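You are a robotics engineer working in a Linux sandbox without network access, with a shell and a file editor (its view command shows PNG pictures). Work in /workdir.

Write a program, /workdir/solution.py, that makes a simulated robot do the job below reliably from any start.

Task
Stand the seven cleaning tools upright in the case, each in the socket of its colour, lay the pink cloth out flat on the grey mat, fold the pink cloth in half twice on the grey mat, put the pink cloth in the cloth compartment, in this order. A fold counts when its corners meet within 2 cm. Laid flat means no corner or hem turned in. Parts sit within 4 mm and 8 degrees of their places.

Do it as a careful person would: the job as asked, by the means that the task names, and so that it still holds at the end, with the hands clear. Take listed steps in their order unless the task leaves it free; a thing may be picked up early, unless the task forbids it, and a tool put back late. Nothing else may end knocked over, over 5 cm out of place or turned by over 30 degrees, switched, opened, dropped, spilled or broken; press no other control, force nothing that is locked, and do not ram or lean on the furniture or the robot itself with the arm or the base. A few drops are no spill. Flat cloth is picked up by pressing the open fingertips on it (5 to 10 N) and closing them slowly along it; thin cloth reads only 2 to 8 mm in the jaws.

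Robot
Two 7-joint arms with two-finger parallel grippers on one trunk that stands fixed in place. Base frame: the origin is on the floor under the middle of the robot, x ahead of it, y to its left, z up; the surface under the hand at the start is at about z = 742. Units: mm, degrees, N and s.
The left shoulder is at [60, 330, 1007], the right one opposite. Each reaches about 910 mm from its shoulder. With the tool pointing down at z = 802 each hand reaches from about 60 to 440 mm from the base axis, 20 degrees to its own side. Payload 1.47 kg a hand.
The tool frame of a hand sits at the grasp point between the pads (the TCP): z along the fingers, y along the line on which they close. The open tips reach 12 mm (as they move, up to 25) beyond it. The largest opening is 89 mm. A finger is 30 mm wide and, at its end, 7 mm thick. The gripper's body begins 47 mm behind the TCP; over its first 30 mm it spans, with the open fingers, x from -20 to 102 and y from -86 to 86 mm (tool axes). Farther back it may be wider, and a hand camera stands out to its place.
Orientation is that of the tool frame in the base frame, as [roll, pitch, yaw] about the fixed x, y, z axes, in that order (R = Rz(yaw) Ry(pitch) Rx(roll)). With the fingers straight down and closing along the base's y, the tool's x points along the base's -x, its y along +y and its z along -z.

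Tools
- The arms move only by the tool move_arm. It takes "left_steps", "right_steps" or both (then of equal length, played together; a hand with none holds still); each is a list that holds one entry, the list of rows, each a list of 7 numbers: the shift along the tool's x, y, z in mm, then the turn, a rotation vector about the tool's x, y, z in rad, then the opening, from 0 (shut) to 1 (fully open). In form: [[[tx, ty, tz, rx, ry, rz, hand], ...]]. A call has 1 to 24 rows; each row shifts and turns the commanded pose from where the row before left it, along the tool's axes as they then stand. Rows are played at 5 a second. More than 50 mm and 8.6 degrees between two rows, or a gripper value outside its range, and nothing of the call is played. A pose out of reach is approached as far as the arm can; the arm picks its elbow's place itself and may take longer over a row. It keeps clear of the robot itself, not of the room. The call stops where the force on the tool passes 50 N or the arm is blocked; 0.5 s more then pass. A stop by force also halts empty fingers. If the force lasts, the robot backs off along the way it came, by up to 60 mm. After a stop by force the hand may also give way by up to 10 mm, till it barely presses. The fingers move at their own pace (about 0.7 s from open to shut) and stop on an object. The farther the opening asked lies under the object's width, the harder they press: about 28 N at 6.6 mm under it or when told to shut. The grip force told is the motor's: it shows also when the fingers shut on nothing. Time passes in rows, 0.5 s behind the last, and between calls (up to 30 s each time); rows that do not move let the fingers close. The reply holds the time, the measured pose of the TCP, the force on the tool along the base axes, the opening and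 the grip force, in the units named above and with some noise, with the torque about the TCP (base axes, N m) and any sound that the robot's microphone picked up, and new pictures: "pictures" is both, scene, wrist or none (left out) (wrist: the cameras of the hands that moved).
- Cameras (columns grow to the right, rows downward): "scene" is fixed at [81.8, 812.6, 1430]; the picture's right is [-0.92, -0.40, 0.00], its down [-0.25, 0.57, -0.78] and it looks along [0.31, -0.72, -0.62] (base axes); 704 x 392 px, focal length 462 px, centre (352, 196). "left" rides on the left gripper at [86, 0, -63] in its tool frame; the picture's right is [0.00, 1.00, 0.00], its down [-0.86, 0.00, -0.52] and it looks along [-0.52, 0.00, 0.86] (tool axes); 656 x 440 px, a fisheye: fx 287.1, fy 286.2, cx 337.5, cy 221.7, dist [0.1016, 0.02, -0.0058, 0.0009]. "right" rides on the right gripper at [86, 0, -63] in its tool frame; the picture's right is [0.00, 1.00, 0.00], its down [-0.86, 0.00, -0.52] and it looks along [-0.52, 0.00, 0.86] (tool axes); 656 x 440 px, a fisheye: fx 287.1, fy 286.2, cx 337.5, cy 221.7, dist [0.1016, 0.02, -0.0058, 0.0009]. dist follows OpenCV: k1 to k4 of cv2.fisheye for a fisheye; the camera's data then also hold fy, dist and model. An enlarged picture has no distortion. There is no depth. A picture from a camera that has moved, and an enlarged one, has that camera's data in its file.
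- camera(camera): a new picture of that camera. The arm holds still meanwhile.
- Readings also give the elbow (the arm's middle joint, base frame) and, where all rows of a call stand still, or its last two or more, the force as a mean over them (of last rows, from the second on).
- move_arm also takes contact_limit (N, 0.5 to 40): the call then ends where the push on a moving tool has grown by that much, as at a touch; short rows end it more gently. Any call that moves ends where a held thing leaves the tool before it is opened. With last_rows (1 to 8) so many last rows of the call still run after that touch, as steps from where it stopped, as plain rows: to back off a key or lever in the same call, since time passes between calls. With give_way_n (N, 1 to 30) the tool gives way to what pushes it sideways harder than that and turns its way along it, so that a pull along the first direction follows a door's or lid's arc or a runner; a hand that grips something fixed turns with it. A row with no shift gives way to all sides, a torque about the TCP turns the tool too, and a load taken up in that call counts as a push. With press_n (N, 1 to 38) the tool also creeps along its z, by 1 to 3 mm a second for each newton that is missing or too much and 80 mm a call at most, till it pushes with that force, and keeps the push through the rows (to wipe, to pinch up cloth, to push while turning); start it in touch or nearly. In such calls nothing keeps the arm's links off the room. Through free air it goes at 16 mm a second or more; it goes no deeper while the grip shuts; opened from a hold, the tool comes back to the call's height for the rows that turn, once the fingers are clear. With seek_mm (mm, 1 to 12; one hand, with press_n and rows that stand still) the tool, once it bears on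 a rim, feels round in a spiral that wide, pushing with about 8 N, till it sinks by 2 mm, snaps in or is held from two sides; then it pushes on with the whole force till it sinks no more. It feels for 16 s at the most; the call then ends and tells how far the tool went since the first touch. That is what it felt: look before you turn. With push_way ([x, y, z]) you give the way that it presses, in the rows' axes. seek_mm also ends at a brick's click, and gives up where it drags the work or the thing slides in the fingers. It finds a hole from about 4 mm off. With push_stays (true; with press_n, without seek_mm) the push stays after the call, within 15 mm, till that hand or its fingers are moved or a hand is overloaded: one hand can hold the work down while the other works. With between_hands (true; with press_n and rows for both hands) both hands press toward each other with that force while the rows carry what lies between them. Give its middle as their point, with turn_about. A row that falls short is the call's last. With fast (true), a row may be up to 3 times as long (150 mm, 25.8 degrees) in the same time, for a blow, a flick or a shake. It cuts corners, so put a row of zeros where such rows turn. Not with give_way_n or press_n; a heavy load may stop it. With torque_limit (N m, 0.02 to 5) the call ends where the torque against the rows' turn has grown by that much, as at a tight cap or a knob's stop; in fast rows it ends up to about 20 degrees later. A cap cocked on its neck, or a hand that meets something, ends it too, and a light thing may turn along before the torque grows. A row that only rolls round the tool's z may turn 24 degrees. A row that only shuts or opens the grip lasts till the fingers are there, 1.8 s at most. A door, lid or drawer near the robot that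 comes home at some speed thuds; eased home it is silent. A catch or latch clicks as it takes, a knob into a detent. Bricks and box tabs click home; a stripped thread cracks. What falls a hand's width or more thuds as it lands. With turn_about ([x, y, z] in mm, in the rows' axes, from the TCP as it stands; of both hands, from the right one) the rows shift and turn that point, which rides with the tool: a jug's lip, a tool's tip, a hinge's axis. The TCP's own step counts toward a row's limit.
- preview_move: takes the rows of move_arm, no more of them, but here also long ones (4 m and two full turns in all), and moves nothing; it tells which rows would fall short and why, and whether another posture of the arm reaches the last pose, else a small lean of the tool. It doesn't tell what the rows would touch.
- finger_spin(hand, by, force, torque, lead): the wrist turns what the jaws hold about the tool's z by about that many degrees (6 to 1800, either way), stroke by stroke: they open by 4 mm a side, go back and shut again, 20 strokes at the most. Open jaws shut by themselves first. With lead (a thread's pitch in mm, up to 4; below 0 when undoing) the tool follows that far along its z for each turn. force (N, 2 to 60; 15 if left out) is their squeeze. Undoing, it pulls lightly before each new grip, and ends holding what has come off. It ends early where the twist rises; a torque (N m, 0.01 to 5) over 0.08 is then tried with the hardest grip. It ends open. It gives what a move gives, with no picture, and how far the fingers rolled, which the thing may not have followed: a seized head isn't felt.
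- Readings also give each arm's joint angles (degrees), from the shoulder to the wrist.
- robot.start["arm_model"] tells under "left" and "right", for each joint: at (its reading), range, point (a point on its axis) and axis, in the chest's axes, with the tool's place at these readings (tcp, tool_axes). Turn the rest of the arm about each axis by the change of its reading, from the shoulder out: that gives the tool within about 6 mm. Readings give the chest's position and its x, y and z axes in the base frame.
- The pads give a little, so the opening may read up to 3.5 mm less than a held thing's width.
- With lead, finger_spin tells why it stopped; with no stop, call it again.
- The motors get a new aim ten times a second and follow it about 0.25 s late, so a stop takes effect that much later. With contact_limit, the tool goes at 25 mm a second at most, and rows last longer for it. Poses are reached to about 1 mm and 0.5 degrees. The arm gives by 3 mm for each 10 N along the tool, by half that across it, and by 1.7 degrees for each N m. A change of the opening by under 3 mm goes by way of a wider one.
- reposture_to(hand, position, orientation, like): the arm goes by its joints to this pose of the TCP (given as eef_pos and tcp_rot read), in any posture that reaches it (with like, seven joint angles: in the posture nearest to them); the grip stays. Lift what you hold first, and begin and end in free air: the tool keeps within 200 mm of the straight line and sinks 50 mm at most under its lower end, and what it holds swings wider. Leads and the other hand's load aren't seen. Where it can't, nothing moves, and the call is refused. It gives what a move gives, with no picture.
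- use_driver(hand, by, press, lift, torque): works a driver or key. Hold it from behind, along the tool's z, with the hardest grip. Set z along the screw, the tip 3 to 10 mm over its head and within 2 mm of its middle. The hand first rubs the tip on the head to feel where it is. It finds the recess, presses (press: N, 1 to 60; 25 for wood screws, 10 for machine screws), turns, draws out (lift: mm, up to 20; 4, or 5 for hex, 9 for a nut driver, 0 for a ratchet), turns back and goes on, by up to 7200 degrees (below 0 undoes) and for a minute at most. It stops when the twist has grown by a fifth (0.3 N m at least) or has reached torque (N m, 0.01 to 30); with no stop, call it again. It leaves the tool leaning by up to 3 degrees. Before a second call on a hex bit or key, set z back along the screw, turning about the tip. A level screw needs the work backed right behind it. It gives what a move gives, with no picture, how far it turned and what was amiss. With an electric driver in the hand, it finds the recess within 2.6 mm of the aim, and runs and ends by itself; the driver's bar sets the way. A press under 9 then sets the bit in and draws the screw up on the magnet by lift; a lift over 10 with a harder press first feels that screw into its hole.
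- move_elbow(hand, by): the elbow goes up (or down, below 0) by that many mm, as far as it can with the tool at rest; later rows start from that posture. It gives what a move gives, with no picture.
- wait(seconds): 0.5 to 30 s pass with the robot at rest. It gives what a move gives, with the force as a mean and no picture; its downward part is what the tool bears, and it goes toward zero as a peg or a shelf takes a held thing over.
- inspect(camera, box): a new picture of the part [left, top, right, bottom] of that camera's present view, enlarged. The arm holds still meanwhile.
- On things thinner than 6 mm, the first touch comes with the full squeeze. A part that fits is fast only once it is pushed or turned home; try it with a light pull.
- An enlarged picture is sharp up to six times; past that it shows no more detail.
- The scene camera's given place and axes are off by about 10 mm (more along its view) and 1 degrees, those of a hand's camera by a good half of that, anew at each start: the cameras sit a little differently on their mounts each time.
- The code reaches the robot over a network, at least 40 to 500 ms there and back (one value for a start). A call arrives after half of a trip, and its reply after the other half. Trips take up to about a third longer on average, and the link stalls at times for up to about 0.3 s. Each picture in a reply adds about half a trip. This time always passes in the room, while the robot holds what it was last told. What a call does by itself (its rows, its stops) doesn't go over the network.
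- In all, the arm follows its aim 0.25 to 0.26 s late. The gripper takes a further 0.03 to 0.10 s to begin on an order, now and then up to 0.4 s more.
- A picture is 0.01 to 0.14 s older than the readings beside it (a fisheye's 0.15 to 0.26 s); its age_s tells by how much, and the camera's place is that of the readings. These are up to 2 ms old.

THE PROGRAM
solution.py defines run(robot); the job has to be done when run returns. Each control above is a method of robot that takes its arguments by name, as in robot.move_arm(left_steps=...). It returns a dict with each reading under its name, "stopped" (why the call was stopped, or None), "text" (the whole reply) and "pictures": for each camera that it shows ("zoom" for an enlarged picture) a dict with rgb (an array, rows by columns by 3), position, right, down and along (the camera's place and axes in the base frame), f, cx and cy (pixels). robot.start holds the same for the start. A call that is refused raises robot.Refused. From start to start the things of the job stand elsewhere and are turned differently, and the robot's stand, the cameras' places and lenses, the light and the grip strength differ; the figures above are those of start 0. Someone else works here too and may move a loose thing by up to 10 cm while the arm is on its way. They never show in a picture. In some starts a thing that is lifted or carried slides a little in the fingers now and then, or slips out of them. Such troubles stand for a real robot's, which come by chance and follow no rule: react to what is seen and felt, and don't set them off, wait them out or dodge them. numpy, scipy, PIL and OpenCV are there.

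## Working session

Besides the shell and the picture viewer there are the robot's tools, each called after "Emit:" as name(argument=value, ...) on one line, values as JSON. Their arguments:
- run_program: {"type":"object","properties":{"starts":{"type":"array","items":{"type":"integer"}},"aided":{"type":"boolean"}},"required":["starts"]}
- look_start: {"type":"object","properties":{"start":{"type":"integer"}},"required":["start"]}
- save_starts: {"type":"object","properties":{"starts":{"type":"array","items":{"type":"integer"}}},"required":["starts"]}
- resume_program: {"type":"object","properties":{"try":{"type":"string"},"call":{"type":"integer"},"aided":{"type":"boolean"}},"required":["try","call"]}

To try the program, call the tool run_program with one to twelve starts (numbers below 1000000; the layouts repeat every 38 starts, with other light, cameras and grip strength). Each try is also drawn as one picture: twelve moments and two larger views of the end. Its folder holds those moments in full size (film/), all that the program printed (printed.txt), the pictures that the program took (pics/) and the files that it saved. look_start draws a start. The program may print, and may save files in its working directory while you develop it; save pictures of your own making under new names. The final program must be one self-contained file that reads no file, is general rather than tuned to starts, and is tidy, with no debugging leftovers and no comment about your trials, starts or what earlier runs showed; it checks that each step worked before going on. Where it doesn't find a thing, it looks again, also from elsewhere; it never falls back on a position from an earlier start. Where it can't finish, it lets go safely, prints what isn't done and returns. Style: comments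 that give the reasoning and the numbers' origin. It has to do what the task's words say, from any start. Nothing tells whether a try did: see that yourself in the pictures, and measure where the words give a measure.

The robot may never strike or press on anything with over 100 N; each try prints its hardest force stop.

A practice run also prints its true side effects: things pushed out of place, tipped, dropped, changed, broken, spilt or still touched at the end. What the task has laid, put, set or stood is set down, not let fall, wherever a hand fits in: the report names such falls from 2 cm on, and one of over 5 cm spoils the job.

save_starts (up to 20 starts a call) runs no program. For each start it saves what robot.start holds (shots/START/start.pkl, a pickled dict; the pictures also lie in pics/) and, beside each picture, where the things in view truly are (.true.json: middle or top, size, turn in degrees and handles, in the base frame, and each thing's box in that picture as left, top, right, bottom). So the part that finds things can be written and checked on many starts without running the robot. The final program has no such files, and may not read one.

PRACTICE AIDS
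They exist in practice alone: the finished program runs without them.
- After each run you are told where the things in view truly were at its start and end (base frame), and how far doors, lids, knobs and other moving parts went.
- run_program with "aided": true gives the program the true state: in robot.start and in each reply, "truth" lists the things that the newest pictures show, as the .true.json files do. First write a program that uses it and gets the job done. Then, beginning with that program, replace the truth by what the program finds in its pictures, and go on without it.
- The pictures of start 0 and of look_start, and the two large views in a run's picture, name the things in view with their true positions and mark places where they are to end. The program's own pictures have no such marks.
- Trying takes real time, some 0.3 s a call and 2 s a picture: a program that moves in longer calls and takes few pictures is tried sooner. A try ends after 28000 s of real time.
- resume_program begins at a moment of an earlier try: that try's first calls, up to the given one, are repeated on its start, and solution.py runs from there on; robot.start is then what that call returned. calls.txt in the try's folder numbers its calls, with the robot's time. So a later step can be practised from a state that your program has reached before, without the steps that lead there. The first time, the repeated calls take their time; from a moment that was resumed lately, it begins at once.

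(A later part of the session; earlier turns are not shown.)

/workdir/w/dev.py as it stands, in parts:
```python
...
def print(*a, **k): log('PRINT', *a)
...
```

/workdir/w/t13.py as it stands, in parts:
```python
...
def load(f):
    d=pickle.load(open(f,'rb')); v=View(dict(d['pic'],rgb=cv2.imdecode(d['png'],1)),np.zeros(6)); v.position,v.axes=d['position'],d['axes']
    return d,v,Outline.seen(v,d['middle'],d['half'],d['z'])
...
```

```bash
cd /workdir; cat src/35_site.py src/40_tools.py
```

```text
# ------------------------------------------------------------------------------------------
# What stands where, and how much room a hand has among it
# ------------------------------------------------------------------------------------------
def finger_reach(gap):
    """How far the fingertips lie beyond the TCP; they swing back as they open."""
    return float(np.interp(gap, [0, 15, 30, 45, 60, 75, 89], [24.3, 25.2, 24.9, 23.4, 21, 17.2, 12.3]))


def corner_drop(tilt):
    """How far a fingertip's corner lies under its middle when the hand is tilted edgeways."""
    return 15 * abs(np.sin(np.radians(tilt)))


@lru_cache
def hand_points(hand, gap):
    """Points on the outside of the hand, in the tool's axes, from boxes round its parts."""
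    pad, end, knuckle = gap / 2, finger_reach(gap), 52 + 0.38 * gap
    finger = [(-15, 15, pad, pad + 7, end - 15, end), (-15, 15, pad, pad + 13, end - 52, end - 15),
              (-9, 9, pad, pad + 23, end - 52, end - 28), (-10, 10, pad, (pad + 23 + knuckle) / 2, end - 60, end - 45),
              (-10, 10, pad, knuckle, end - 85, end - 58)]
    boxes = [(box, 5) for box in finger] + [((a, b, -d, -c, e, f), 5) for a, b, c, d, e, f in finger]
    x, y, z = hand.camera_at
    boxes += [((-27, 27, -52, 52, -90, -47), 9), ((-56, 45, -50, 50, -290, -75), 20),
              ((x - 14, x + 28, y - 15, y + 15, z - 34, z + 10), 9), ((30, x, -6, 6, -115, z - 15), 12)]
    points = []
    for box, pitch in boxes:
        low, high = np.array(box[::2], float), np.array(box[1::2], float)
        lines = [np.linspace(a, b, int((b - a) / pitch) + 2) for a, b in zip(low, high)]
        solid = np.stack(np.meshgrid(*lines), axis=-1).reshape(-1, 3)
        points.append(solid[np.any((solid == low) | (solid == high), axis=1)])
    return np.concatenate(points)


class Site:
    """The latest knowledge of the table."""

    def __init__(self, rig):
        self.rig = rig
        self.case = self.mat = None
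        self.tools = {}

    def socket(self, kind):
        """The tool as it is to stand."""
        return Tool(kind, at_height(self.case.to_base(kind.socket), CASE_FLOOR), UP)

    def packed(self, kind):
        tool = self.tools.get(kind)
        return tool is not None and tool.upright and length(tool.foot - self.socket(kind).foot) < 4

    def on_table(self, points, margin=0.0):
        local = self.mat.to_local(points)
        return np.all((local > TABLE_FROM_MAT[0] + margin) & (local < TABLE_FROM_MAT[1] - margin), axis=-1)

    def ground(self, points):
        """The height of what a thing would rest on at these places."""
        def within(local, size):
            return np.all(np.abs(local) < size / 2, axis=-1)

        in_case = self.case.to_local(points)
        return np.select([within(in_case - COMPARTMENT_AT, COMPARTMENT_SIZE), within(in_case, CASE_SIZE),
                          within(self.mat.to_local(points), MAT_SIZE)], [CASE_FLOOR, CASE_TOP, MAT_Z], TABLE_Z)

    def case_distance(self, points):
        local = self.case.to_local(points)
        hollow = np.abs(local - COMPARTMENT_AT).max(axis=1) - COMPARTMENT_SIZE / 2
        solid = outside(*(np.abs(local) - CASE_SIZE / 2).T, points[:, 2] - CASE_TOP)
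        return np.maximum(solid, np.minimum(-hollow, points[:, 2] - CASE_FLOOR))

    def fixed_clearance(self, points):
        """The least distance of these points from the table, the wall and the case."""
        wall = TABLE_FROM_MAT[1, 0] - self.mat.to_local(points)[:, 0].max()
        return min(points[:, 2].min() - TABLE_Z, wall, self.case_distance(points).min())

    def tool_clearance(self, points, ignore=None):
        return min((tool.distance(points).min() for tool in self.tools.values() if tool.kind is not ignore),
                   default=np.inf)

    def clearance(self, points):
        return min(self.fixed_clearance(points), self.tool_clearance(points))

    def travel(self, hand, goal, gap=None, load=()):
        """Up, across and down, high enough to pass everything by 15 mm, also with the points
        of a load. The way across curves round the shoulder, where the arm can't go."""
        start = hand.pose
        points = np.concatenate([hand_points(hand, max(hand.gap, gap or 0)), start.to_local(np.reshape(load, (-1, 3)))])
        for height in min(start.tcp[2], goal.tcp[2]) + np.arange(0, 190, 10):
            ends = [[hand.heading(pose.tcp), length((pose.tcp - hand.shoulder)[:2]), max(pose.tcp[2], height),
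                     wrap(pose.yaw, hand.heading(pose.tcp)), *pose.lean] for pose in (start, goal)]
            path = [Pose(at_height(hand.shoulder[:2] + radius * toward(heading), z), yaw, np.array(lean))
                    for heading, radius, z, yaw, *lean in np.linspace(*ends, 31)]
            if all(self.clearance(pose.to_base(points)) > 15 for pose in path):
                break
        self.rig.move(hand.to(path[0], stride=25))
        self.rig.move(*(hand.to(pose, gap) for pose in path[10::10]), hand.to(goal, stride=30))

    def look_down(self, hand, place, distance=400, slant=0):
        self.rig.move(hand.to(hand.view_pose(at_height(place, TABLE_Z), distance, slant), OPEN))
        self.rig.settle()
        return hand.look()

    def search(self, hand, spot, name):
        """Looks at the table from one place after another on this hand's side."""
        for x, y in ((540, 220), (680, 300), (440, 150), (600, 60), (600, 450)):
            view = self.look_down(hand, (x, 80 + y * hand.side))
            found = spot(view)
            if found:
                return found
        raise Setback(f"the {name} was not found")

    def balance_white(self, hand):
        """The table round the case is neutral, so its colour is that of the light and camera."""
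        view = hand.look()
        points = at_height(self.case.middle + 230 * toward(np.arange(0, 360, 2)), TABLE_Z)
        colours = np.stack([view.sample(channel, points) for channel in cv2.split(view.picture["rgb"])], axis=1)
        colours = colours[view.shows(points) & (colours.max(axis=1) < 250)].astype(float)
        if len(colours) > 10:
            light = colours[colours.min(axis=1) >= np.median(colours.min(axis=1))]
            hand.white = np.clip(np.median(light / light.mean(axis=1, keepdims=True), axis=0), 0.85, 1.15)

    def calibrate(self, hand, views, doubt):
        """The given camera poses are off by more than the sockets' play. Seen from several
        sides and distances, the rings fix both the camera's true mount and the case."""
        sightings = []
        for distance, slant, twist in views:
            field = socket_field(self.case)
            self.rig.move(hand.to(hand.view_pose(field.mean(axis=0), distance, slant, twist, above=8)))
            self.rig.settle()
            if not sightings:
                self.balance_white(hand)
            view = hand.look_closely(field)
            rings = ring_middles(view, self.case)
            if len(rings) >= 3:
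                sightings.append((view.picture, list(rings), view.project(at_height(list(rings.values()), CASE_TOP))))
        if len(sightings) < len(views) - 1:
            raise Setback("the rings were not seen well enough to calibrate")
        mount, case, errors = fit_mount(sightings, self.case, doubt)
        if errors.max() > 2:
            raise Setback("the views of the rings disagree")
        hand.mount = mount
        return case

    def survey(self):
        """Finds case and mat, and calibrates both cameras."""
        rig, left, right = self.rig, self.rig.left, self.rig.right
        rig.rest(right)
        rig.rest(left)
        self.case = self.search(left, spot_case, "case")
        self.case = self.calibrate(left, ((380, 0, 0), (280, 0, 90), (220, -20, 0), (280, 0, -90), (330, 20, -20)), 30)
        rig.rest(left)
        self.calibrate(right, ((440, 15, 0), (400, 15, 70), (340, 0, 0), (400, 15, -70)), 1)
        self.mat = self.search(right, spot_mat, "mat")
        rig.rest(right)
        return True

    def follow_case(self, view):
        """Updates the case from the rings in a picture; tells whether they were about there."""
        rings = ring_middles(view, self.case)
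        while rings:
            local, seen = np.array([kind.socket for kind in rings], float), np.array(list(rings.values()))
            # One or two rings can only confirm the case's place and trim it a little.
            shift = np.clip((seen - self.case.to_base(local)).mean(axis=0), -3, 3)
            case = fit_frame(local, seen) if len(rings) > 2 else Frame(self.case.middle + shift, self.case.turn)
            errors = length(case.to_base(local) - seen)
            if errors.max() < 0.8:
                packed = [kind for kind in KINDS if self.packed(kind)]
                self.case = case
                self.tools.update({kind: self.socket(kind) for kind in packed})
                return True
            del rings[list(rings)[np.argmax(errors)]]
        return False

    def check_case(self, hand):
        """Looks closely at the rings, and for the whole case anew if they aren't there."""
        for slant in (0, 0, 12):
            field = socket_field(self.case)
            self.rig.move(hand.to(hand.view_pose(field.mean(axis=0), 380, slant, above=8)))
            self.rig.settle()
            if self.follow_case(hand.look_closely(field)):
                return
            self.case = self.search(hand, spot_case, "case")
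        raise Setback("the rings on the case were not seen clearly")

    def spot_tool(self, kind, views, least=0.35):
        """The tool as it best explains these pictures: packed, standing or lying. Or None."""
        matches = [colour_match(view.rgb, kind) for view in views]

        def best_two(scores):
            """A true place looks right from two sides, even if it is hidden from others."""
            return np.tensordot([0.4, 0.6], np.sort(scores, axis=0)[-2:], 1)

        def rated(foot, axis, lowest=0.0):
            foot, axis = (array.reshape(-1, 3) for array in np.broadcast_arrays(foot, axis))
            if not len(foot):
                return 0, None
            scores = best_two([Tool(kind, foot, axis).likeness(*seen, lowest) for seen in zip(views, matches)])
            return scores.max(), Tool(kind, foot[np.argmax(scores)], axis[np.argmax(scores)])

        def coloured(points):
            return points[best_two([view.sample(match, points) for view, match in zip(views, matches)]) > 0.5]

        places = level_grid(self.mat.to_base(TABLE_FROM_MAT.mean(axis=0)), 480, 0, 3.0).reshape(-1, 3)
        places = places[self.on_table(places, -30)]
        places[:, 2] = self.ground(places)
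        level = at_height(toward(np.arange(0, 360, 12)), 0)
        low = 0.35 * kind.body      # under the label's white letters
        packed = rated(self.socket(kind).foot + level_grid(np.zeros(2), 2, 0, 2.0), UP, CASE_TOP - CASE_FLOOR)
        standing = rated(coloured(places + low * UP) - low * UP, UP)
        lying = rated(coloured(places + kind.radius * UP)[:, None] - low * level, level)
        # The more freedom a guess has, the better it has to fit.
        score, tool = max((1.5 * packed[0], self.socket(kind)), standing, (lying[0] - 0.1, lying[1]),
                          key=lambda entry: entry[0])
        return tool if score > least else None

    def find_tools(self):
        """Looks the table over until all the tools are found, from more places if need be."""
        hand, views = self.rig.left, []
        self.rig.rest(self.rig.right)
        self.rig.rest(hand)
        for places in (((-20, 580), (-90, 430), (-20, 280), (-90, 130)), ((60, -40), (160, 250), (160, 500))):
            views += [self.look_down(hand, self.mat.to_base(place), slant=-12) for place in places]
            if not self.follow_case(min(views, key=lambda view: length(view.position[:2] - self.case.middle))):
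                self.check_case(hand)
            found = {kind: self.spot_tool(kind, views) for kind in KINDS}
            self.tools = {kind: tool for kind, tool in found.items() if tool}
            if all(found.values()):
                return

    def check_neighbours(self, view, tool):
        """Makes sure that no other tool has been put near this one since the table was seen."""
        for kind, known in self.tools.items():
            if kind is not tool.kind and not self.packed(kind) and length(known.foot - tool.foot) < 220:
                seen = self.spot_tool(kind, [view, view], 0.7)
                if seen and seen.upright and length(seen.foot - known.foot) > 20 and refit_tool(view, seen):
                    raise Setback(f"the {kind.name} has been moved")


# ------------------------------------------------------------------------------------------
# Packing the tools
# ------------------------------------------------------------------------------------------
SOCKET_DEPTH = CASE_TOP - CASE_FLOOR
SIDE_ROOM = 5.0     # between each open finger and the tool; neighbours stand from 18 mm away
GOOD_CLEARANCE = 4.0
TALLEST = max(kind.height for kind in KINDS)


@dataclass(frozen=True)
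class Grip:
    """A way to hold a tool: the fingertips at a height on it, and the hand tilted from its axis
    toward the camera's side, about the line on which the fingers close."""
    hand: Hand
    kind: Kind
    tilt: float
    height: float

    @classmethod
    def for_packing(cls, hand, kind, tilt):
        """With 22 mm of the pads on the tool, as long as that leaves 5 mm over the case."""
        return cls(hand, kind, tilt, max(kind.shoulder - 22, SOCKET_DEPTH + 5 + corner_drop(tilt)))

    @property
    def gap(self):
        return 2 * (self.kind.radius + SIDE_ROOM)

    def pose(self, tool, yaw):
        """The hand's pose on the upright tool."""
        return Pose.putting(TIP, tool.at(self.height), yaw, self.tilt * toward(yaw))


class Packer:
    """Takes the tools to their sockets."""

    def __init__(self, site):
        self.site, self.rig = site, site.rig
        self.loads = {}     # for a hand that holds a tool: the tool and the hand's pose as taken

    # -------------------------------------------------------------------------- planning
    def room(self, hand, pose, points, kind):
        """The hand's clearance at a pose on a tool, if it can get there and lift from there.
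        The fingers are meant to come close to case and table, so 2 mm are enough for those."""
        if not (hand.reaches(pose) and hand.reaches(pose + 120 * UP)):
            return -np.inf
        points = pose.to_base(points)
        fixed = self.site.fixed_clearance(points)
        return min(self.site.tool_clearance(points, kind), fixed if fixed < 2 else np.inf)

    def best_yaw(self, grip, tool):
        """The clearance and yaw of the roomiest way round that an upright tool can be held."""
        points, options = hand_points(grip.hand, grip.gap), []
        for twist in range(-112, 113, 7):
            yaw = grip.hand.heading(tool.foot) + twist
            room = self.room(grip.hand, grip.pose(tool, yaw), points, tool.kind)
            options.append((min(room, 14) - abs(twist) / 60, room, yaw))
        return max(options)[1:]

    def choose_grip(self, tool):
        """The straightest grip with room and reach both at the tool and at its socket (or else
        the roomiest), and its clearance."""
        options = []
        for tilt, hand in itertools.product((0, 10, 20, -10, 30, -20, 38, 46), self.rig.hands):
            grip = Grip.for_packing(hand, tool.kind, tilt)
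            options.append((grip, min(self.best_yaw(grip, at)[0] for at in (tool, self.site.socket(tool.kind)))))
            if options[-1][1] >= GOOD_CLEARANCE:
                break
        return max(options, key=lambda option: option[1])

    def choose_order(self, kinds):
        """The usual order; but a hand that has to lean out over the near sockets to reach the
        far ones must fill those first."""
        site, known = self.site, self.site.tools

        def tightest(order):
            site.tools, rooms = dict(known), [GOOD_CLEARANCE]
            for kind in order:
                rooms += [self.choose_grip(known[kind])[1]] if known[kind].upright else []
                site.tools[kind] = site.socket(kind)
            site.tools = known
            return min(rooms)

        def lateness(kind, weight):
            return KINDS.index(kind) - weight * length(site.socket(kind).foot - self.rig.left.shoulder)

        if tightest(kinds) >= GOOD_CLEARANCE:
            return kinds
        return max((sorted(kinds, key=lambda kind: lateness(kind, weight)) for weight in (0, 0.03, 0.1, 1)), key=tightest)

    def free_places(self, kind):
        """Places on the bare table with 40 mm of room round them; roomy ones in easy reach first."""
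        site = self.site
        places = level_grid(site.mat.to_base(TABLE_FROM_MAT.mean(axis=0)), 400, TABLE_Z, 40).reshape(-1, 3)
        places = places[site.on_table(places, 60) & (site.ground(places) == TABLE_Z)]
        rooms = np.array([min(site.tool_clearance(place[None], kind), site.case_distance(place[None])[0],
                              site.mat.to_local(place)[1] - MAT_SIZE[1] / 2) for place in places])
        costs = np.abs(length(places - self.rig.left.shoulder) - 560) / 5 - np.minimum(rooms, 110)
        return [places[index] for index in np.argsort(costs) if rooms[index] > 40 + kind.radius]

    def grips_on_lying(self, tool, leans):
        """Each (grip, pose) with room on a lying tool. The fingers lean toward its foot by one
        of the given angles, with the camera toward its top (side 1) or toward its foot (-1)."""
        kind = tool.kind
        for (side, lean), share, hand in itertools.product(leans, (0.7, 0.5), self.rig.hands):
            grip = Grip(hand, kind, side * (90 - lean), share * kind.shoulder)
            fingers = -np.sin(np.radians(lean)) * tool.axis - np.cos(np.radians(lean)) * UP
            past_axis = (kind.radius - 3 - corner_drop(lean)) / -fingers[2]
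            pose = Pose.putting(TIP, tool.at(grip.height) + past_axis * fingers,
                                bearing(side * tool.axis), -lean * tool.axis[:2])
            if self.room(hand, pose, hand_points(hand, grip.gap), kind) > 2:
                yield grip, pose

    # -------------------------------------------------------------------------- moving
    def descend(self, hand, pose, heights):
        """Comes down on a pose in stages, each of which takes out what the last one missed.
        Going on downward keeps the play in the joints to one side."""
        for height in heights:
            self.rig.move(hand.to(pose + height * UP, stride=12))

    def held(self, hand):
        tool, pose = self.loads[hand]
        return tool.carried(pose, hand.pose)

    def take(self, grip, pose):
        """Takes a tool at about that pose. Someone may have moved it, or put another beside it,
        so the hand looks again from just above and feels its way down."""
        site, rig, hand, kind = self.site, self.rig, grip.hand, grip.kind
        rig.rest(rig.other(hand))
        expected = site.tools[kind]
        over = expected.hull()[:, 2].max() + 20 + corner_drop(length(pose.lean)) - pose.to_base(TIP)[2]
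        # A steeply tilted hand has its camera right over the tool, so it looks from further back.
        end_on = bool(expected.upright and length((pose.to_base(hand.camera_at) - expected.foot)[:2]) < 25)
        site.travel(hand, pose + over * UP + end_on * at_height(-55 * toward(pose.yaw), TALLEST - kind.height), grip.gap)
        rig.settle()
        site.check_neighbours(hand.look(), expected)
        tool = refit_tool(hand.look_closely(expected.hull(30)), expected)
        if tool is None:
            raise Setback(f"the {kind.name} is no longer where it was")
        pose = pose.moved_with(expected.frame, tool.frame)
        self.descend(hand, pose, end_on * [over + TALLEST - kind.height] + [over - 8, over - 14])
        if rig.move(hand.to(pose, stride=4), contact_limit=4) and hand.pose.tcp[2] > pose.tcp[2] + 4:
            raise Setback(f"the fingers met something on their way to the {kind.name}")
        rig.move(hand.to(gap=2 * kind.radius - 8, rows=2), hand.to(rows=2))
        if abs(hand.gap - 2 * kind.radius) > 4:
            raise Setback(f"the {kind.name} is not between the fingers")
        self.loads[hand] = tool.carried(pose, hand.pose), hand.pose
        del site.tools[kind]

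    def release(self, hand):
        tool, gap = self.held(hand), hand.gap + 2 * SIDE_ROOM
        del self.loads[hand]
        self.rig.move(hand.to(gap=gap), hand.to(rows=2))
        self.rig.move(hand.to(hand.pose + (tool.hull()[:, 2].max() + 30 - hand.tip[2]) * UP, stride=12))

    def set_down(self, hand, pose):
        """Lowers a held tool until it bears on what is under it, and lets go."""
        self.site.travel(hand, pose + 25 * UP, load=self.held(hand).hull())
        self.rig.move(hand.to(pose + -10 * UP, stride=2), contact_limit=3)
        self.release(hand)

    def insert(self, grip):
        site, rig, hand, kind = self.site, self.rig, grip.hand, grip.kind
        yaw = self.best_yaw(grip, site.socket(kind))[1]
        site.travel(hand, grip.pose(site.socket(kind), yaw) + (SOCKET_DEPTH + 30) * UP, load=self.held(hand).hull())
        # Seen from the same place, rings and tool share the camera's errors, which so cancel.
        rig.settle()
        if not site.follow_case(hand.look_closely(socket_field(site.case))):
            raise Setback("the case is no longer where it was")
        tool = refit_held(hand.look_closely(self.held(hand).hull(20)), self.held(hand), hand.pose)
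        if tool is None:
            raise Setback(f"the {kind.name} has shifted too far in the fingers")
        axis = tool.axis @ hand.pose.axes
        tilt = np.degrees(np.arctan2(axis[0], -axis[2]))
        home = Pose.putting(hand.pose.to_local(tool.foot), site.socket(kind).foot, yaw, tilt * toward(yaw))
        self.descend(hand, home + SOCKET_DEPTH * UP, (20, 12, 6))
        rig.move(hand.to(home + -8 * UP, stride=2), contact_limit=4)
        if hand.pose.tcp[2] - home.tcp[2] > 6:      # it bears on the rim or binds
            rig.move(hand.to(rows=3), press_n=8, seek_mm=4, push_way=(-UP @ hand.pose.axes).tolist())
        log('inserted', kind.name, hand.pose.tcp - home.tcp)
        if hand.pose.tcp[2] - home.tcp[2] > SOCKET_DEPTH / 2:
            raise Setback(f"the {kind.name} did not go into its socket")
        self.release(hand)
        site.tools[kind] = site.socket(kind)

    def stand_up(self, tool):
        """Stands a fallen tool on a free place. The hand can't go level so near the table, so
        it takes the tool at a slant and makes the quarter turn through the vertical. Where
        there is no room for that, the tool is first laid where there is."""
        kind, slants = tool.kind, ((1, 28), (-1, 45))
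        places = self.free_places(kind)
        for (grip, pose), place in itertools.product(self.grips_on_lying(tool, slants), places):
            room, yaw = self.best_yaw(grip, Tool(kind, place, UP))
            if room > 3 * GOOD_CLEARANCE:
                self.take(grip, pose)
                foot = grip.hand.pose.to_local(self.held(grip.hand).foot)
                return self.set_down(grip.hand, Pose.putting(foot, place, yaw, grip.tilt * toward(yaw)))
        steep = list(itertools.product((1, -1), (0, 20, -20)))
        for (grip, pose), place, turn in itertools.product(self.grips_on_lying(tool, steep), places, range(0, 360, 45)):
            axis = at_height(toward(turn), 0)
            laid = Tool(kind, place + kind.radius * UP - kind.height / 2 * axis, axis)
            goal = pose.moved_with(tool.frame, laid.frame) + (laid.foot[2] - tool.foot[2]) * UP
            if (self.room(grip.hand, goal, hand_points(grip.hand, grip.gap), kind) > GOOD_CLEARANCE
                    and any(self.grips_on_lying(laid, slants))):
                self.take(grip, pose)
                return self.set_down(grip.hand, goal)
        raise NoRoom(f"there is no way to stand the {kind.name} up")

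    def let_go(self):
        """Puts back what a hand still holds, and takes the hands clear."""
        for hand in self.rig.hands:
            if hand in self.loads and hand.gap > hand.asked_gap + 3:
                self.set_down(hand, self.loads[hand][1])
            self.loads.pop(hand, None)
            if hand.tip[2] < TABLE_Z + 120:
                self.rig.move(hand.to(gap=max(hand.gap + 6, hand.asked_gap)), hand.to(hand.pose + 60 * UP, stride=12))
            self.rig.rest(hand)

    def step(self):
        """Looks the table over and packs what is loose. Tells whether all was packed already."""
        site = self.site
        site.find_tools()
        loose = [kind for kind in KINDS if kind in site.tools and not site.packed(kind)]
        if not loose and len(site.tools) < len(KINDS):
            raise Setback("not found: " + ", ".join(kind.name for kind in KINDS if kind not in site.tools))
        for kind in self.choose_order(loose):
            tool = site.tools[kind]
            # One that there is no room for may get some when the others are out of its way.
            with suppress(NoRoom):
                if not tool.upright:
                    self.stand_up(tool)
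                    break
                grip, room = self.choose_grip(tool)
                if room > 0:
                    self.take(grip, grip.pose(tool, self.best_yaw(grip, tool)[1]))
                    self.insert(grip)
        return not loose
```

```bash
cd /workdir; cat w/dev.py w/hooks.py w/exp3.py w/exp4.py w/js.sh w/t13.py w/t14.py w/res.py w/mkcfg.py w/exp22.py w/exp23.py; ls runs | tail -30
```

```text
# ---- development hooks (not part of the final program)
import builtins, time as _time, traceback, pickle, json as _json
np.set_printoptions(precision=1, suppress=True, linewidth=250)
_log = open('log.txt', 'w'); TRUTH = {}; _N = [0]; _T0 = _time.time(); _SIM=[0]
def log(*a): builtins.print('[%d %.0fs]' % (_N[0], _SIM[0]), *[round(float(v),2) if isinstance(v,(float,np.floating)) else v for v in a], file=_log, flush=True)
def print(*a, **k): log('PRINT', *a)
class Spy:
    def __init__(s, robot):
        s._r = robot; s.Refused = robot.Refused; s.start = dict(robot.start); s._note(robot.start)
        if s.start.get('time_s') != 0.0:
            s.start = dict(s.wait(seconds=0.5)); s.start['pictures'] = {c: s.camera(camera=c)['pictures'][c] for c in ('left', 'right')}
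    def _note(s, r):
        for t in r.get('truth') or []: TRUTH[t['name']] = t
        _SIM[0] = r.get('time_s', _SIM[0])
    def __getattr__(s, name):
        def call(**kw):
            t = _time.time(); r = getattr(s._r, name)(**kw); _N[0] += 1; s._note(r)
            if name in ('move_arm', 'reposture_to', 'move_elbow'):
                hs = [h for h in ('left', 'right') if h + '_steps' in kw or kw.get('hand') == h]
                log('  .', name[-5:], len(kw.get(hs[0] + '_steps', [[]])[0]), {k: v for k, v in kw.items() if 'steps' not in k and name == 'move_arm'} or '', '%.0fr' % (_time.time() - t),
                    *['%s %s F%s%s g%.1f/%.0f J%s' % (h[0].upper(), np.array(r[h + '_eef_pos']), np.array(r[h + '_force']), ' M%s rot%s' % (np.rint(100 * np.array(r[h + '_moment']) @ Rotation.from_euler('xyz', r[h + '_tcp_rot'], degrees=True).as_matrix()).astype(int), np.degrees(np.arcsin(Rotation.from_euler('xyz', r[h + '_tcp_rot'], degrees=True).as_matrix()[2, :2]))) if 'press_n' in kw else '', r[h + '_finger_gap'], r[h + '_grasp_force'], np.round(r[h + '_joint angles']).astype(int)) for h in hs], r['text'].split('time_s')[0].strip()[:260].replace('\n', ' '), (r['stopped'] or '')[:110])
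            return r
        return call
def ctruth():
    t = TRUTH.get('pink cloth'); return np.array(t['own_corners']) if t else np.zeros((0, 3))
_seen = Outline.seen.__func__
def _draw(o):
    view, middle, half, z, n, C = o._dev; pitch = half / 250
    im = view.resample(view.rgb, level_grid(middle, half, z, pitch)); im = np.ascontiguousarray((255 * np.clip(im / 255,0,1) ** .75).astype('u1').transpose(1, 0, 2)[::-1, ::-1, ::-1])
    px = lambda p: tuple(np.rint(250 - (np.array(p)[:2] - middle[:2])[::-1] / pitch).astype(int).tolist())
    for p, h in zip(o.points[::8], o.heights[::8]):
        if h > 3: cv2.circle(im, px(p), 2, (255, 100, 0) if h < 11 else (0, 0, 255), -1)
    for i, c in enumerate(C):
        p = px(view.on_level(view.project(c), z)); cv2.circle(im, p, 7, (0, 255, 255), 1); cv2.putText(im, str(i) + ('^%d' % (c[2] - 742) if c[2] > 746 else ''), (p[0] - 20, p[1] - 9), 0, .7, (0, 255, 255), 2)
    for c in o.corners:
        if c.promise > .03: cv2.circle(im, px(c.at), 2, (0, 255, 0), -1); cv2.putText(im, '%d' % (100 * c.promise), px(c.at + 25 * pitch * c.sides.sum(0)), 0, .7, (0, 255, 0), 2)
    del o.__dict__['corners']
    for p in getattr(o, '_marks', []):
        for y in (-27, 27): cv2.line(im, px(p.to_base([-15, y, 24])), px(p.to_base([15, y, 24])), (255, 255, 255), 2)
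    cv2.imwrite('%s%04d.png' % ('o' if half > 150 else 'c', n), im)
def _seen2(cls, view, middle, half, z=MAT_Z):
    o = _seen(cls, view, middle, half, z)
    if half > 400 or o is None: return o
    o._dev = view, middle, half, z, _N[0], ctruth(); _draw(o)
    pickle.dump(dict(pic={k: v for k, v in view.picture.items() if k != 'rgb'}, png=cv2.imencode('.png', view.picture['rgb'])[1], position=view.position, axes=view.axes, middle=middle, half=half, z=z, truth=ctruth(), open=TRUTH.get('pink cloth', {}).get('lies_open')), open('o%04d.pkl' % _N[0], 'wb'))
    if half > 150: log('outline area', o.share, 'open', TRUTH.get('pink cloth', {}).get('lies_open'), 'top', TRUTH.get('pink cloth', {}).get('top_z'), 'truth', ctruth().astype(int).tolist())
    return o
Outline.seen = classmethod(_seen2)
_fit_mount = fit_mount
def fit_mount(s, c, d):
    r = _fit_mount(s, c, d); log('mount', np.round(r[0], 2).tolist(), r[1].middle, r[1].turn, 'err', np.round(r[2], 2).tolist(), [len(x[1]) for x in s]); return r
def _hook(obj, name, after):
    f = getattr(obj, name) if not isinstance(obj, dict) else obj[name]
    def g(*a, **k):
        r = f(*a, **k); after(r, *a, **k); return r
    if isinstance(obj, dict): obj[name] = g
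    else: setattr(obj, name, g)
def terr(t): return None if t is None else str((t.at(t.kind.height / 2) - TRUTH[t.kind.name]["centre"]) if t.kind.name in TRUTH else t.foot) + ("" if t.upright else "LYING" + str(t.axis))
_hook(Site, 'spot_tool', lambda r, s, k, v, *a: a or log('  spot', k.name, len(v), terr(r)))
_hook(Site, 'follow_case', lambda r, s, v: log('  case', r, len(ring_middles(v, s.case)), s.case.middle, s.case.turn))
_hook(globals(), 'refit_tool', lambda r, v, t: log('  refit', t.kind.name, r and r.foot - t.foot, terr(r)))
_hook(globals(), 'refit_held', lambda r, v, t, p: log('  held', t.kind.name, r and (r.foot - t.foot) @ p.axes))
_hook(Packer, 'choose_grip', lambda g, s, t: None)

def _pre(obj, name, before):
    f = getattr(obj, name)
    def g(*a, **k): before(*a, **k); return f(*a, **k)
    setattr(obj, name, g)
_pre(Packer, 'take', lambda s, g, p: log('grip', g.kind.name, g.hand.name[0], g.tilt))
def shot(v, tag='t'): cv2.imwrite('%s%04d.png' % (tag, _N[0]), np.asarray(v.picture['rgb'])[..., ::-1])
def tipshot(hand): hand.rig.settle(); shot(hand.look_closely(hand.pose.to_base(TIP + np.array([[0, -55, -30], [30, 75, 45]]))))
def sceneshot(site, pts):
    rig=site.rig
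    if not hasattr(site,'sv'): site.sv=View(rig.robot.camera(camera='scene')['pictures']['scene'],np.zeros(6))
    p=np.clip(site.sv.project(pts),0,site.sv.size-1); shot(View(rig.robot.inspect(camera='scene',box=[int(v) for v in (*p.min(0),*p.max(0))])['pictures']['zoom'],np.zeros(6)),'s')
def _after_pinch(r, s, poses, *a, **k):
    for h in poses:
        tipshot(h); log('pinched', h.name[0], h.gap, 'corner', min((h.pose.to_local(c) - TIP for c in ctruth()), key=length, default=None))
def _mark(s, hold, o, *a):
    o._marks = list(hold.poses.values()); _draw(o)
def cspread():
    C = ctruth(); return sorted(int(length(a - b)) for a, b in itertools.combinations(C, 2) if length(a - b) < 120), (C[:, 2] - 742).tolist()
_hook(Handler, 'pinch', _after_pinch)
_pre(Handler, 'hover', _mark)
_hook(Outline, 'measure_heights', lambda r, o, *a: _draw(o))
_hook(Handler, 'stretch', lambda r, s, h, *a: log('taut', *[length(np.subtract(*(p.to_base(TIP) for p in x.poses.values()))) for x in (h, r)]))
def stage(site, name, hands=None, pic=False):
    rig = site.rig; hands = hands or rig.hands
    if pic:
        T = np.array([h.tip for h in hands]); sceneshot(site, np.r_[T + [120, 120, 20], T - [120, 120, -20], at_height(T + [120, 120, 0], 742), at_height(T - [120, 120, 0], 742)])
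    else: rig.robot.camera(camera='scene')
    C = ctruth(); log('STAGE', name, cspread()[0], 'top', TRUTH['pink cloth']['top_z'] - 742, *[h.name[0] + str(length(C - h.tip).astype(int)) for h in hands], (C - [0, 0, 742]).astype(int).tolist())
def keep(v,h,tag='p',**k):
    pickle.dump(dict(pic={k: x for k, x in v.picture.items() if k != 'rgb'}, png=cv2.imencode('.png', v.picture['rgb'])[1], position=v.position, axes=v.axes, white=v.white, tip=h.tip, yaw=h.pose.yaw, truth=ctruth(), **k), open(tag+'%04d.pkl' % _N[0], 'wb')); shot(v,tag)
_LAST=[None]; _HOLD=[None]; _BOOK=[None]
def rel(site,name,goal,hands=None):
    if hands:
        T=np.array([h.tip for h in hands]); sceneshot(site, np.r_[T+[100,100,30],T-[100,100,-30],at_height(T+[100,100,0],742),at_height(T-[100,100,0],742)])
    else: site.rig.robot.camera(camera='scene')
    C=ctruth(); log(name,'max',max(cspread()[0],default=0),np.c_[goal.to_local(C),C[:,2]-742].round().astype(int).tolist(),'top',TRUTH['pink cloth']['top_z']-742)
_pre(Handler,'lay',lambda s,hold,g,path:path==PACKET_PATH and (_HOLD.__setitem__(0,(hold,g)),rel(s.site,'hang',hold.frame,list(hold.poses))))
_hook(Handler,'lay',lambda r,s,hold,g,path:path==FOLD_PATH and rel(s.site,'ONCE',g))
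_hook(Folder,'fold_once',lambda r,s,o:rel(s.site,'FOLDED',s.site.mat))
_hook(Folder,'scoop',lambda r,s,p:(rel(s.site,'scooped %.1f'%s.rig.right.gap,s.site.mat),shot(s.rig.right.look())))
_hook(Folder,'fold_again',lambda r,s,o:rel(s.site,'FOLDED',s.site.mat))
_hook(Folder,'is_stowed',lambda r,s:log('STOWED',r,cspread(),(s.site.case.to_local(ctruth())-COMPARTMENT_AT).round().tolist()))
def tipshot(h): pass
def _limit(s,*a):
    if _SIM[0]>LIMIT: raise TimeoutError
_pre(Folder,'spread',_limit); _pre(Folder,'draw_out',_limit)
LIMIT=9999
Packer.step=lambda s: (s.site.tools or s.site.find_tools() or s.site.tools.update({k:s.site.socket(k) for k in KINDS if 0})) or True
_run=run
def run(robot):
    try: _run(Spy(robot))
    except TimeoutError: log('TIME')
    except Exception: log(traceback.format_exc())
LIMIT=440
_run=run
def run(robot):
    try: _run(Spy(robot))
    except TimeoutError: log('TIME')
    except Exception: log(traceback.format_exc())
LIMIT=760
#!/bin/bash
# js.sh NNN 'extra regex' : one compact block per try
cd /workdir; date
for d in runs/$1*; do echo "== ${d#runs/}"; grep -E "PRINT|FOLDED|STOWED|TIME|Trace|Error${2:+|$2}" $d/log.txt | sed -E 's/J\[[^]]*\]//g; s/np.float64//g; s/array//g; s/([0-9]\.[0-9]{2})[0-9]+/\1/g; s/([0-9]{2})\.[0-9]*/\1/g; s/\.0?([], ])/\1/g; s/ +/ /g; s/, /,/g; s/\[ /[/g; s/ \]/]/g; s/ [0-9]+s\]/]/; s/PRINT //; s/left/L/g; s/right/R/g' | cut -c1-${W:-150}; done
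# replay apex views: prints candidate corners
import sys,glob,re,pickle; sys.path.insert(0,'/workdir/w')
import sol; from sol import *
sol.log=lambda *a:None
def load(f):
    d=pickle.load(open(f,'rb')); v=View(dict(d['pic'],rgb=cv2.imdecode(d['png'],1)),np.zeros(6)); v.position,v.axes=d['position'],d['axes']
    return d,v,Outline.seen(v,d['middle'],d['half'],d['z'])
def apexviews(pat):
  for dr in sorted(glob.glob('/workdir/runs/'+pat)):
    L=open(dr+'/log.txt').read().split('\n')
    for i,l in enumerate(L):
        if ' anchor ' in l: who=l.split()[3][0].upper(); way=int(l.split()[4])
        if ' taut 300' in l:
            n=int(l[1:].split()[0]); tip=None; res=[]
            for m in L[i+1:]:
                k=int(m[1:].split()[0]) if m.startswith('[') else n
                g=re.search(who+r' \[([^]]*)\]',m)
                if g and 'outline' not in res: tip=np.array(g.group(1).split(),float)
                if ' outline ' in m:
                    if 'outline' in res: res.append(m.split()[4]); break
                    res.append('outline'); f=dr+'/o%04d.pkl'%k
                if ' apex ' in m: res.append('A')
                if ' taut ' in m: res.append('taut'+m.split()[-1][:3])
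            if 'outline' in res: yield f,tip,way,l.split()[-1][:3],res[1:]
if __name__=='__main__':
  fs=[]
  for f,tip,way,w,res in apexviews(sys.argv[1]):
    d,v,o=load(f); C=d['truth']; fs.append(f[:-3]+'png')
    print(f[18:-4],way,w,res,[ (round(c.promise,2),int(length(tip[:2]-c.at)),round((c.sides@unit(tip[:2]-c.at)).max(),2),round(o.edge(c.along+(1,-1)[np.argmin(c.sides@unit(tip[:2]-c.at))]*46)[1],2),'T%d'%np.argmin(length(C[:,:2]-c.at)) if length(C[:,:2]-c.at).min()<15 else '-') for c in o.corners if 150<length(tip[:2]-c.at)<295][:3].__repr__().replace('np.float64','').replace('(','').replace('),',',').replace(' ',''))
  open('/tmp/fs','w').write(' '.join(fs))
# corners of the sheets accepted as flat
import sys; sys.path.insert(0,'/workdir/w')
from t13 import *
rows=[]
for dr in sorted(glob.glob('/workdir/runs/'+sys.argv[1])):
    for l in open(dr+'/log.txt'):
        if re.search(r'\] fold \[',l):
            d,v,o=load(dr+'/o%04d.pkl'%int(l[1:].split()[0])); ims=[]
            for c,h in [(d['truth'].mean(0),170)]+[(c,30) for c in d['truth']]:
                g=level_grid(c,h,742,h/95); ims.append(np.clip(v.resample(v.rgb,g)*1.4,0,255).astype('u1').transpose(1,0,2)[::-1,::-1,::-1])
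            im=np.ascontiguousarray(np.hstack(ims)); cv2.putText(im,dr[-3:]+str((d['truth'][:,2]-742).astype(int)),(2,15),0,.5,(0,255,255)); rows.append(im)
if len(rows)%2: rows.append(0*rows[0])
cv2.imwrite('/workdir/w/a.png',np.vstack([np.hstack(rows[i:i+2]) for i in range(0,len(rows),2)]))
def resumed(robot, mounts, mat, case):
    rig=Rig(Spy(robot)); site=Site(rig)
    for h,m in zip(rig.hands,mounts): h.mount=np.array(m)
    site.mat=Frame(np.array(mat,float),0); site.case=Frame(np.array(case[:2],float),case[2]); site.tools={k:site.socket(k) for k in KINDS}
    rig.robot.camera(camera='scene'); site.tools.update({k:Tool(k,at_height(TRUTH[k.name]['centre'],TRUTH[k.name]['foot_top_z'][0]),UP) for k in KINDS if k.name in TRUTH})
    return site
"""mkcfg.py RUN_startS -> w/cfg.py with the mounts, mat and case of that run (for resume experiments)"""
import sys,re; sys.path.insert(0,'/workdir/w'); from tab import truth
r=sys.argv[1]; T=truth(int(r.split('start')[1])%38); C=T['black kit case']
m=[eval(x) for x in re.findall(r'\] mount (\[[^]]*\])',open(f'/workdir/runs/{r}/log.txt').read())][:2]
open('/workdir/w/cfg.py','w').write('CFG=%r\n'%((m,T.get('grey mat',{'top':[660,-255]})['top'][:2],C['centre'][:2]+[C['yaw']]),))
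def run(robot):
    site=resumed(robot,*CFG); f=Folder(site); rig=site.rig
    try:
        f.fold_once(f.look()); o=f.look(); f.is_folded(o,1); sceneshot(site,o.grown(30))
        f.fold_again(o); o=f.look(); f.is_folded(o,2); sceneshot(site,o.grown(30))
        f.stow(o); f.is_stowed(); sceneshot(site,level_grid(site.case.to_base(COMPARTMENT_AT),90,750,90).reshape(-1,3))
    except Exception:
        log(traceback.format_exc())
def run(robot):
    site=resumed(robot,*CFG); f=Folder(site); rig=site.rig; hand=rig.left
    try:
        o=f.look(); f.trails=[180,90]; f.stow(o); hold,goal=_HOLD[0]
        rel(site,'released',goal)
        for d in (25,8):
            P=hold.at(goal,d,4); rig.move(together(P,45,gap=0)); f.press(P,6); rel(site,'patting',goal); rig.move(together(P,25,stride=10),together(P,80)); rel(site,'patted',goal)
        f.is_stowed(); sceneshot(site,level_grid(site.case.to_base(COMPARTMENT_AT),90,750,90).reshape(-1,3))
    except Exception:
        log(traceback.format_exc())
064_start31
064_start34
064_start4
064_start6
064_start7
064_start9
065_start7
066_start7
067_start7
068_start7
069_start7
070_start7
071_start7
072_start7
073_start7
074_start7
075_start7
076_start7
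077_start38
077_start40
077_start41
077_start43
077_start49
077_start51
077_start55
077_start58
077_start60
077_start63
077_start71
077_start74
```

```bash
cd /workdir; cp -r src old/src_0255; python3 w/t13.py '077*'; python3 w/mont.py 6 300 $(cat /tmp/fs)
```

```text
start38/o0267 1 256 ['0.51'] [0.01,282,0.93,1.35,'-')]
start38/o0323 1 303 ['0.55'] []
start38/o0381 1 296 ['0.42'] [0.2,238,0.94,0.23,'T1',0.19,177,0.97,0.61,'T3')]
start38/o0437 -1 250 ['A', 'A', 'taut213', '0.48'] [0.46,229,0.93,0.12,'T3',0.23,266,0.93,0.57,'T2',0.02,273,0.86,1.05,'-')]
start40/o0270 1 287 ['A', 'taut220', '0.75'] [0.76,230,0.99,0.05,'T2',0.17,291,1.0,1.24,'-',0.0,281,0.56,0.99,'-')]
start41/o0263 1 290 ['A', 'taut231', '0.8'] [0.66,252,0.98,0.07,'T2')]
start43/o0282 1 260 ['A', 'taut224', '0.79'] [0.63,248,0.98,0.03,'T2')]
start49/o0264 1 248 ['A', 'A', 'taut219', '0.57'] [0.79,236,0.98,0.03,'T2',0.46,257,0.98,0.14,'-',0.11,256,0.75,0.17,'T1')]
start49/o0373 1 319 ['0.55'] [0.3,202,1.0,0.22,'T1',0.12,254,0.98,0.17,'T3')]
start51/o0267 -1 305 ['0.41'] [0.18,228,0.95,0.02,'T3')]
start51/o0324 1 267 ['0.45'] []
start51/o0380 1 244 ['0.37'] [0.36,280,0.87,0.41,'T0',0.15,277,1.0,0.89,'T0')]
start51/o0439 1 268 ['0.38'] [0.0,294,0.83,0.62,'T2')]
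start51/o0494 1 276 ['A', 'taut259', '0.37'] [0.29,278,0.92,0.18,'T0',0.15,290,0.71,0.76,'-',0.06,161,0.93,0.12,'T1')]
start55/o0260 -1 302 ['A', 'taut222', '0.8'] [0.82,242,0.94,0.05,'T0',0.42,192,1.0,1.02,'T2')]
start55/o0395 1 309 ['0.49'] [0.23,260,0.88,0.1,'T0')]
start55/o0468 1 310 ['A', 'taut238', '0.88'] [0.54,262,0.96,0.18,'T3')]
start58/o0314 -1 284 ['A', 'taut213', '0.83'] [0.31,250,0.99,0.06,'T0',0.0,294,0.94,0.08,'-')]
start60/o0263 1 283 ['A', 'taut219', '0.74'] [0.76,233,0.98,0.04,'T2',0.41,292,0.99,1.05,'-')]
start71/o0263 1 291 ['0.42'] [0.46,160,0.99,0.94,'T1')]
start71/o0319 1 275 ['A', 'taut233', '0.85'] [0.64,254,0.96,0.06,'T0',0.09,294,0.85,0.27,'-')]
start74/o0318 1 265 ['0.46'] [0.78,209,0.98,0.14,'T0',0.12,251,1.0,1.27,'-',0.11,275,1.0,0.68,'-')]
start74/o0409 1 322 ['A', 'taut244', '0.81'] [0.62,251,0.97,0.18,'T3')]
```

View /workdir/w/a.png

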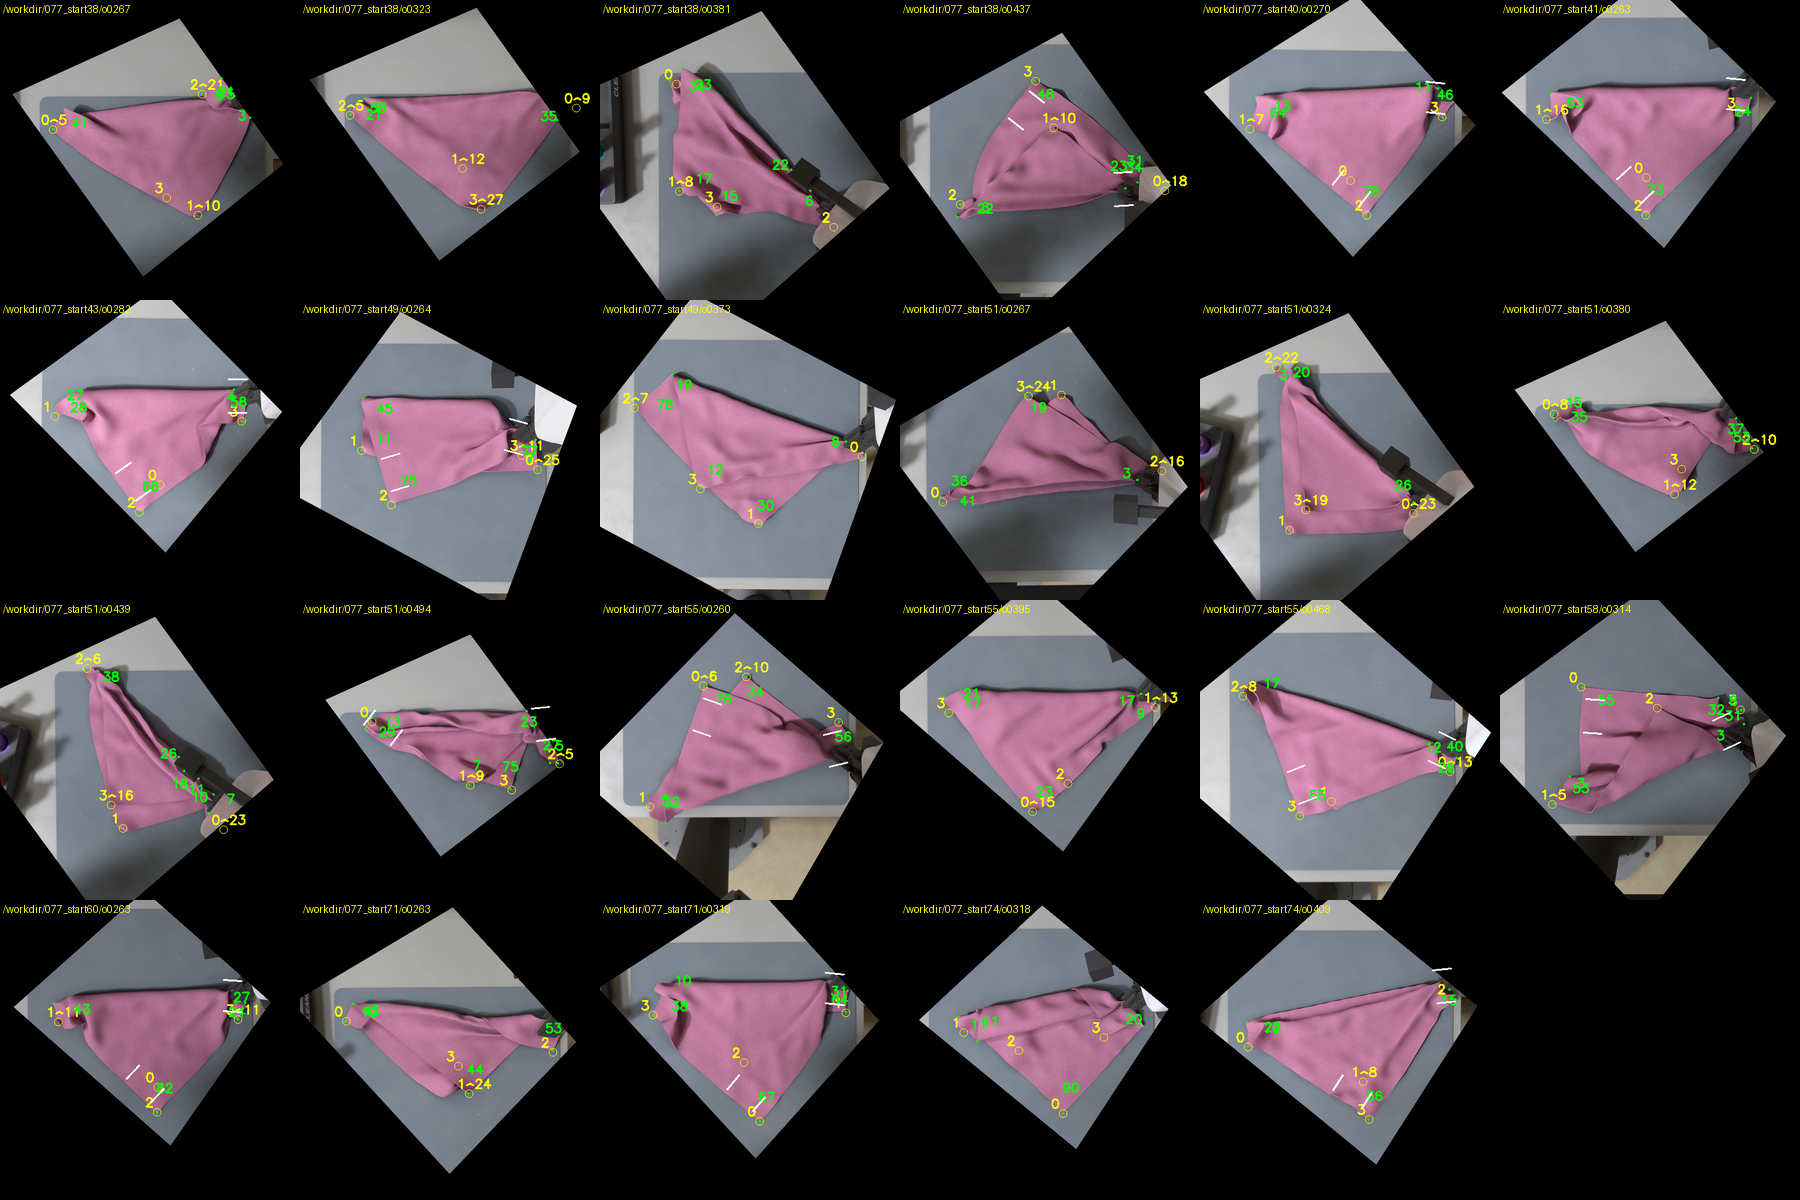

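```bash
cd /workdir; python3 w/t14.py '077*'; for s in 55 60 74 40; do grep -E "\] (outline|flat\?|fold \[)" runs/077_start$s/log.txt | grep -B2 "\] fold \[" | cut -c1-200; done; python3 - <<'E'
import json,glob
f=glob.glob('/workdir/shots/7/pics/*scene*.true.json')[0]
for t in json.load(open(f)) if isinstance(json.load(open(f)),list) else json.load(open(f)).get('things',[]):
    if 'cloth' in t['name']: print(t)
E
```

```text
[315 484s] outline area 1.02 open 1.0 top 752.0 truth [[688, 36, 747], [424, 34, 752], [407, -236, 743], [679, -240, 743]]
[315 484s] flat? 1.02 [277.  279.2 276.2 276.6] [0.7 5.4 0.6 6.4]
[315 484s] fold [-52.  -76.5] 180 1 [11, 11] 9.0
[386 679s] outline area 1.03 open 1.0 top 751.0 truth [[776, -284, 743], [768, -17, 751], [501, -2, 743], [501, -280, 743]]
[386 679s] flat? 1.03 [277.3 279.4 279.3 281. ] [2.9 0.8 9.3 1.3]
[386 679s] fold [-52.  -76.5] 180 1 [12, 12] 30.0
[481 765s] outline area 1.02 open 1.0 top 752.0 truth [[723, 48, 743], [738, -221, 743], [469, -253, 748], [447, 23, 743]]
[481 765s] flat? 1.02 [278.9 276.1 278.3 279.4] [0.4 7.  0.1 1.6]
[481 765s] fold [-52.  -76.5] 180 1 [12, 12] 27.0
[325 624s] outline area 1.02 open 1.0 top 751.0 truth [[650, -294, 743], [662, -17, 751], [387, -5, 743], [375, -281, 743]]
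[325 624s] flat? 1.02 [277.  278.3 279.1 278.7] [3.8 0.3 0.6 0.3]
[325 624s] fold [-52.  -76.5] 180 1 [12, 12] 6.0
{'name': 'pink cloth', 'centre': [587.0, -113.0, 760.0], 'corners': [[494.0, -69.0, 757.0], [587.0, -211.0, 743.0], [703.0, -101.0, 758.0], [652.0, -12.0, 743.0]], 'top_z': 796.0, 'own_corners': [[494.0, -69.0, 757.0], [564.0, -99.0, 743.0], [570.0, -166.0, 765.0], [652.0, -12.0, 743.0]], 'lies_open': 0.32, 'box': [210, 164, 300, 219]}
{'name': 'cloth compartment', 'top': [615.0, 189.0, 746.0], 'size': [180.0, 180.0], 'yaw': -94.0}
```

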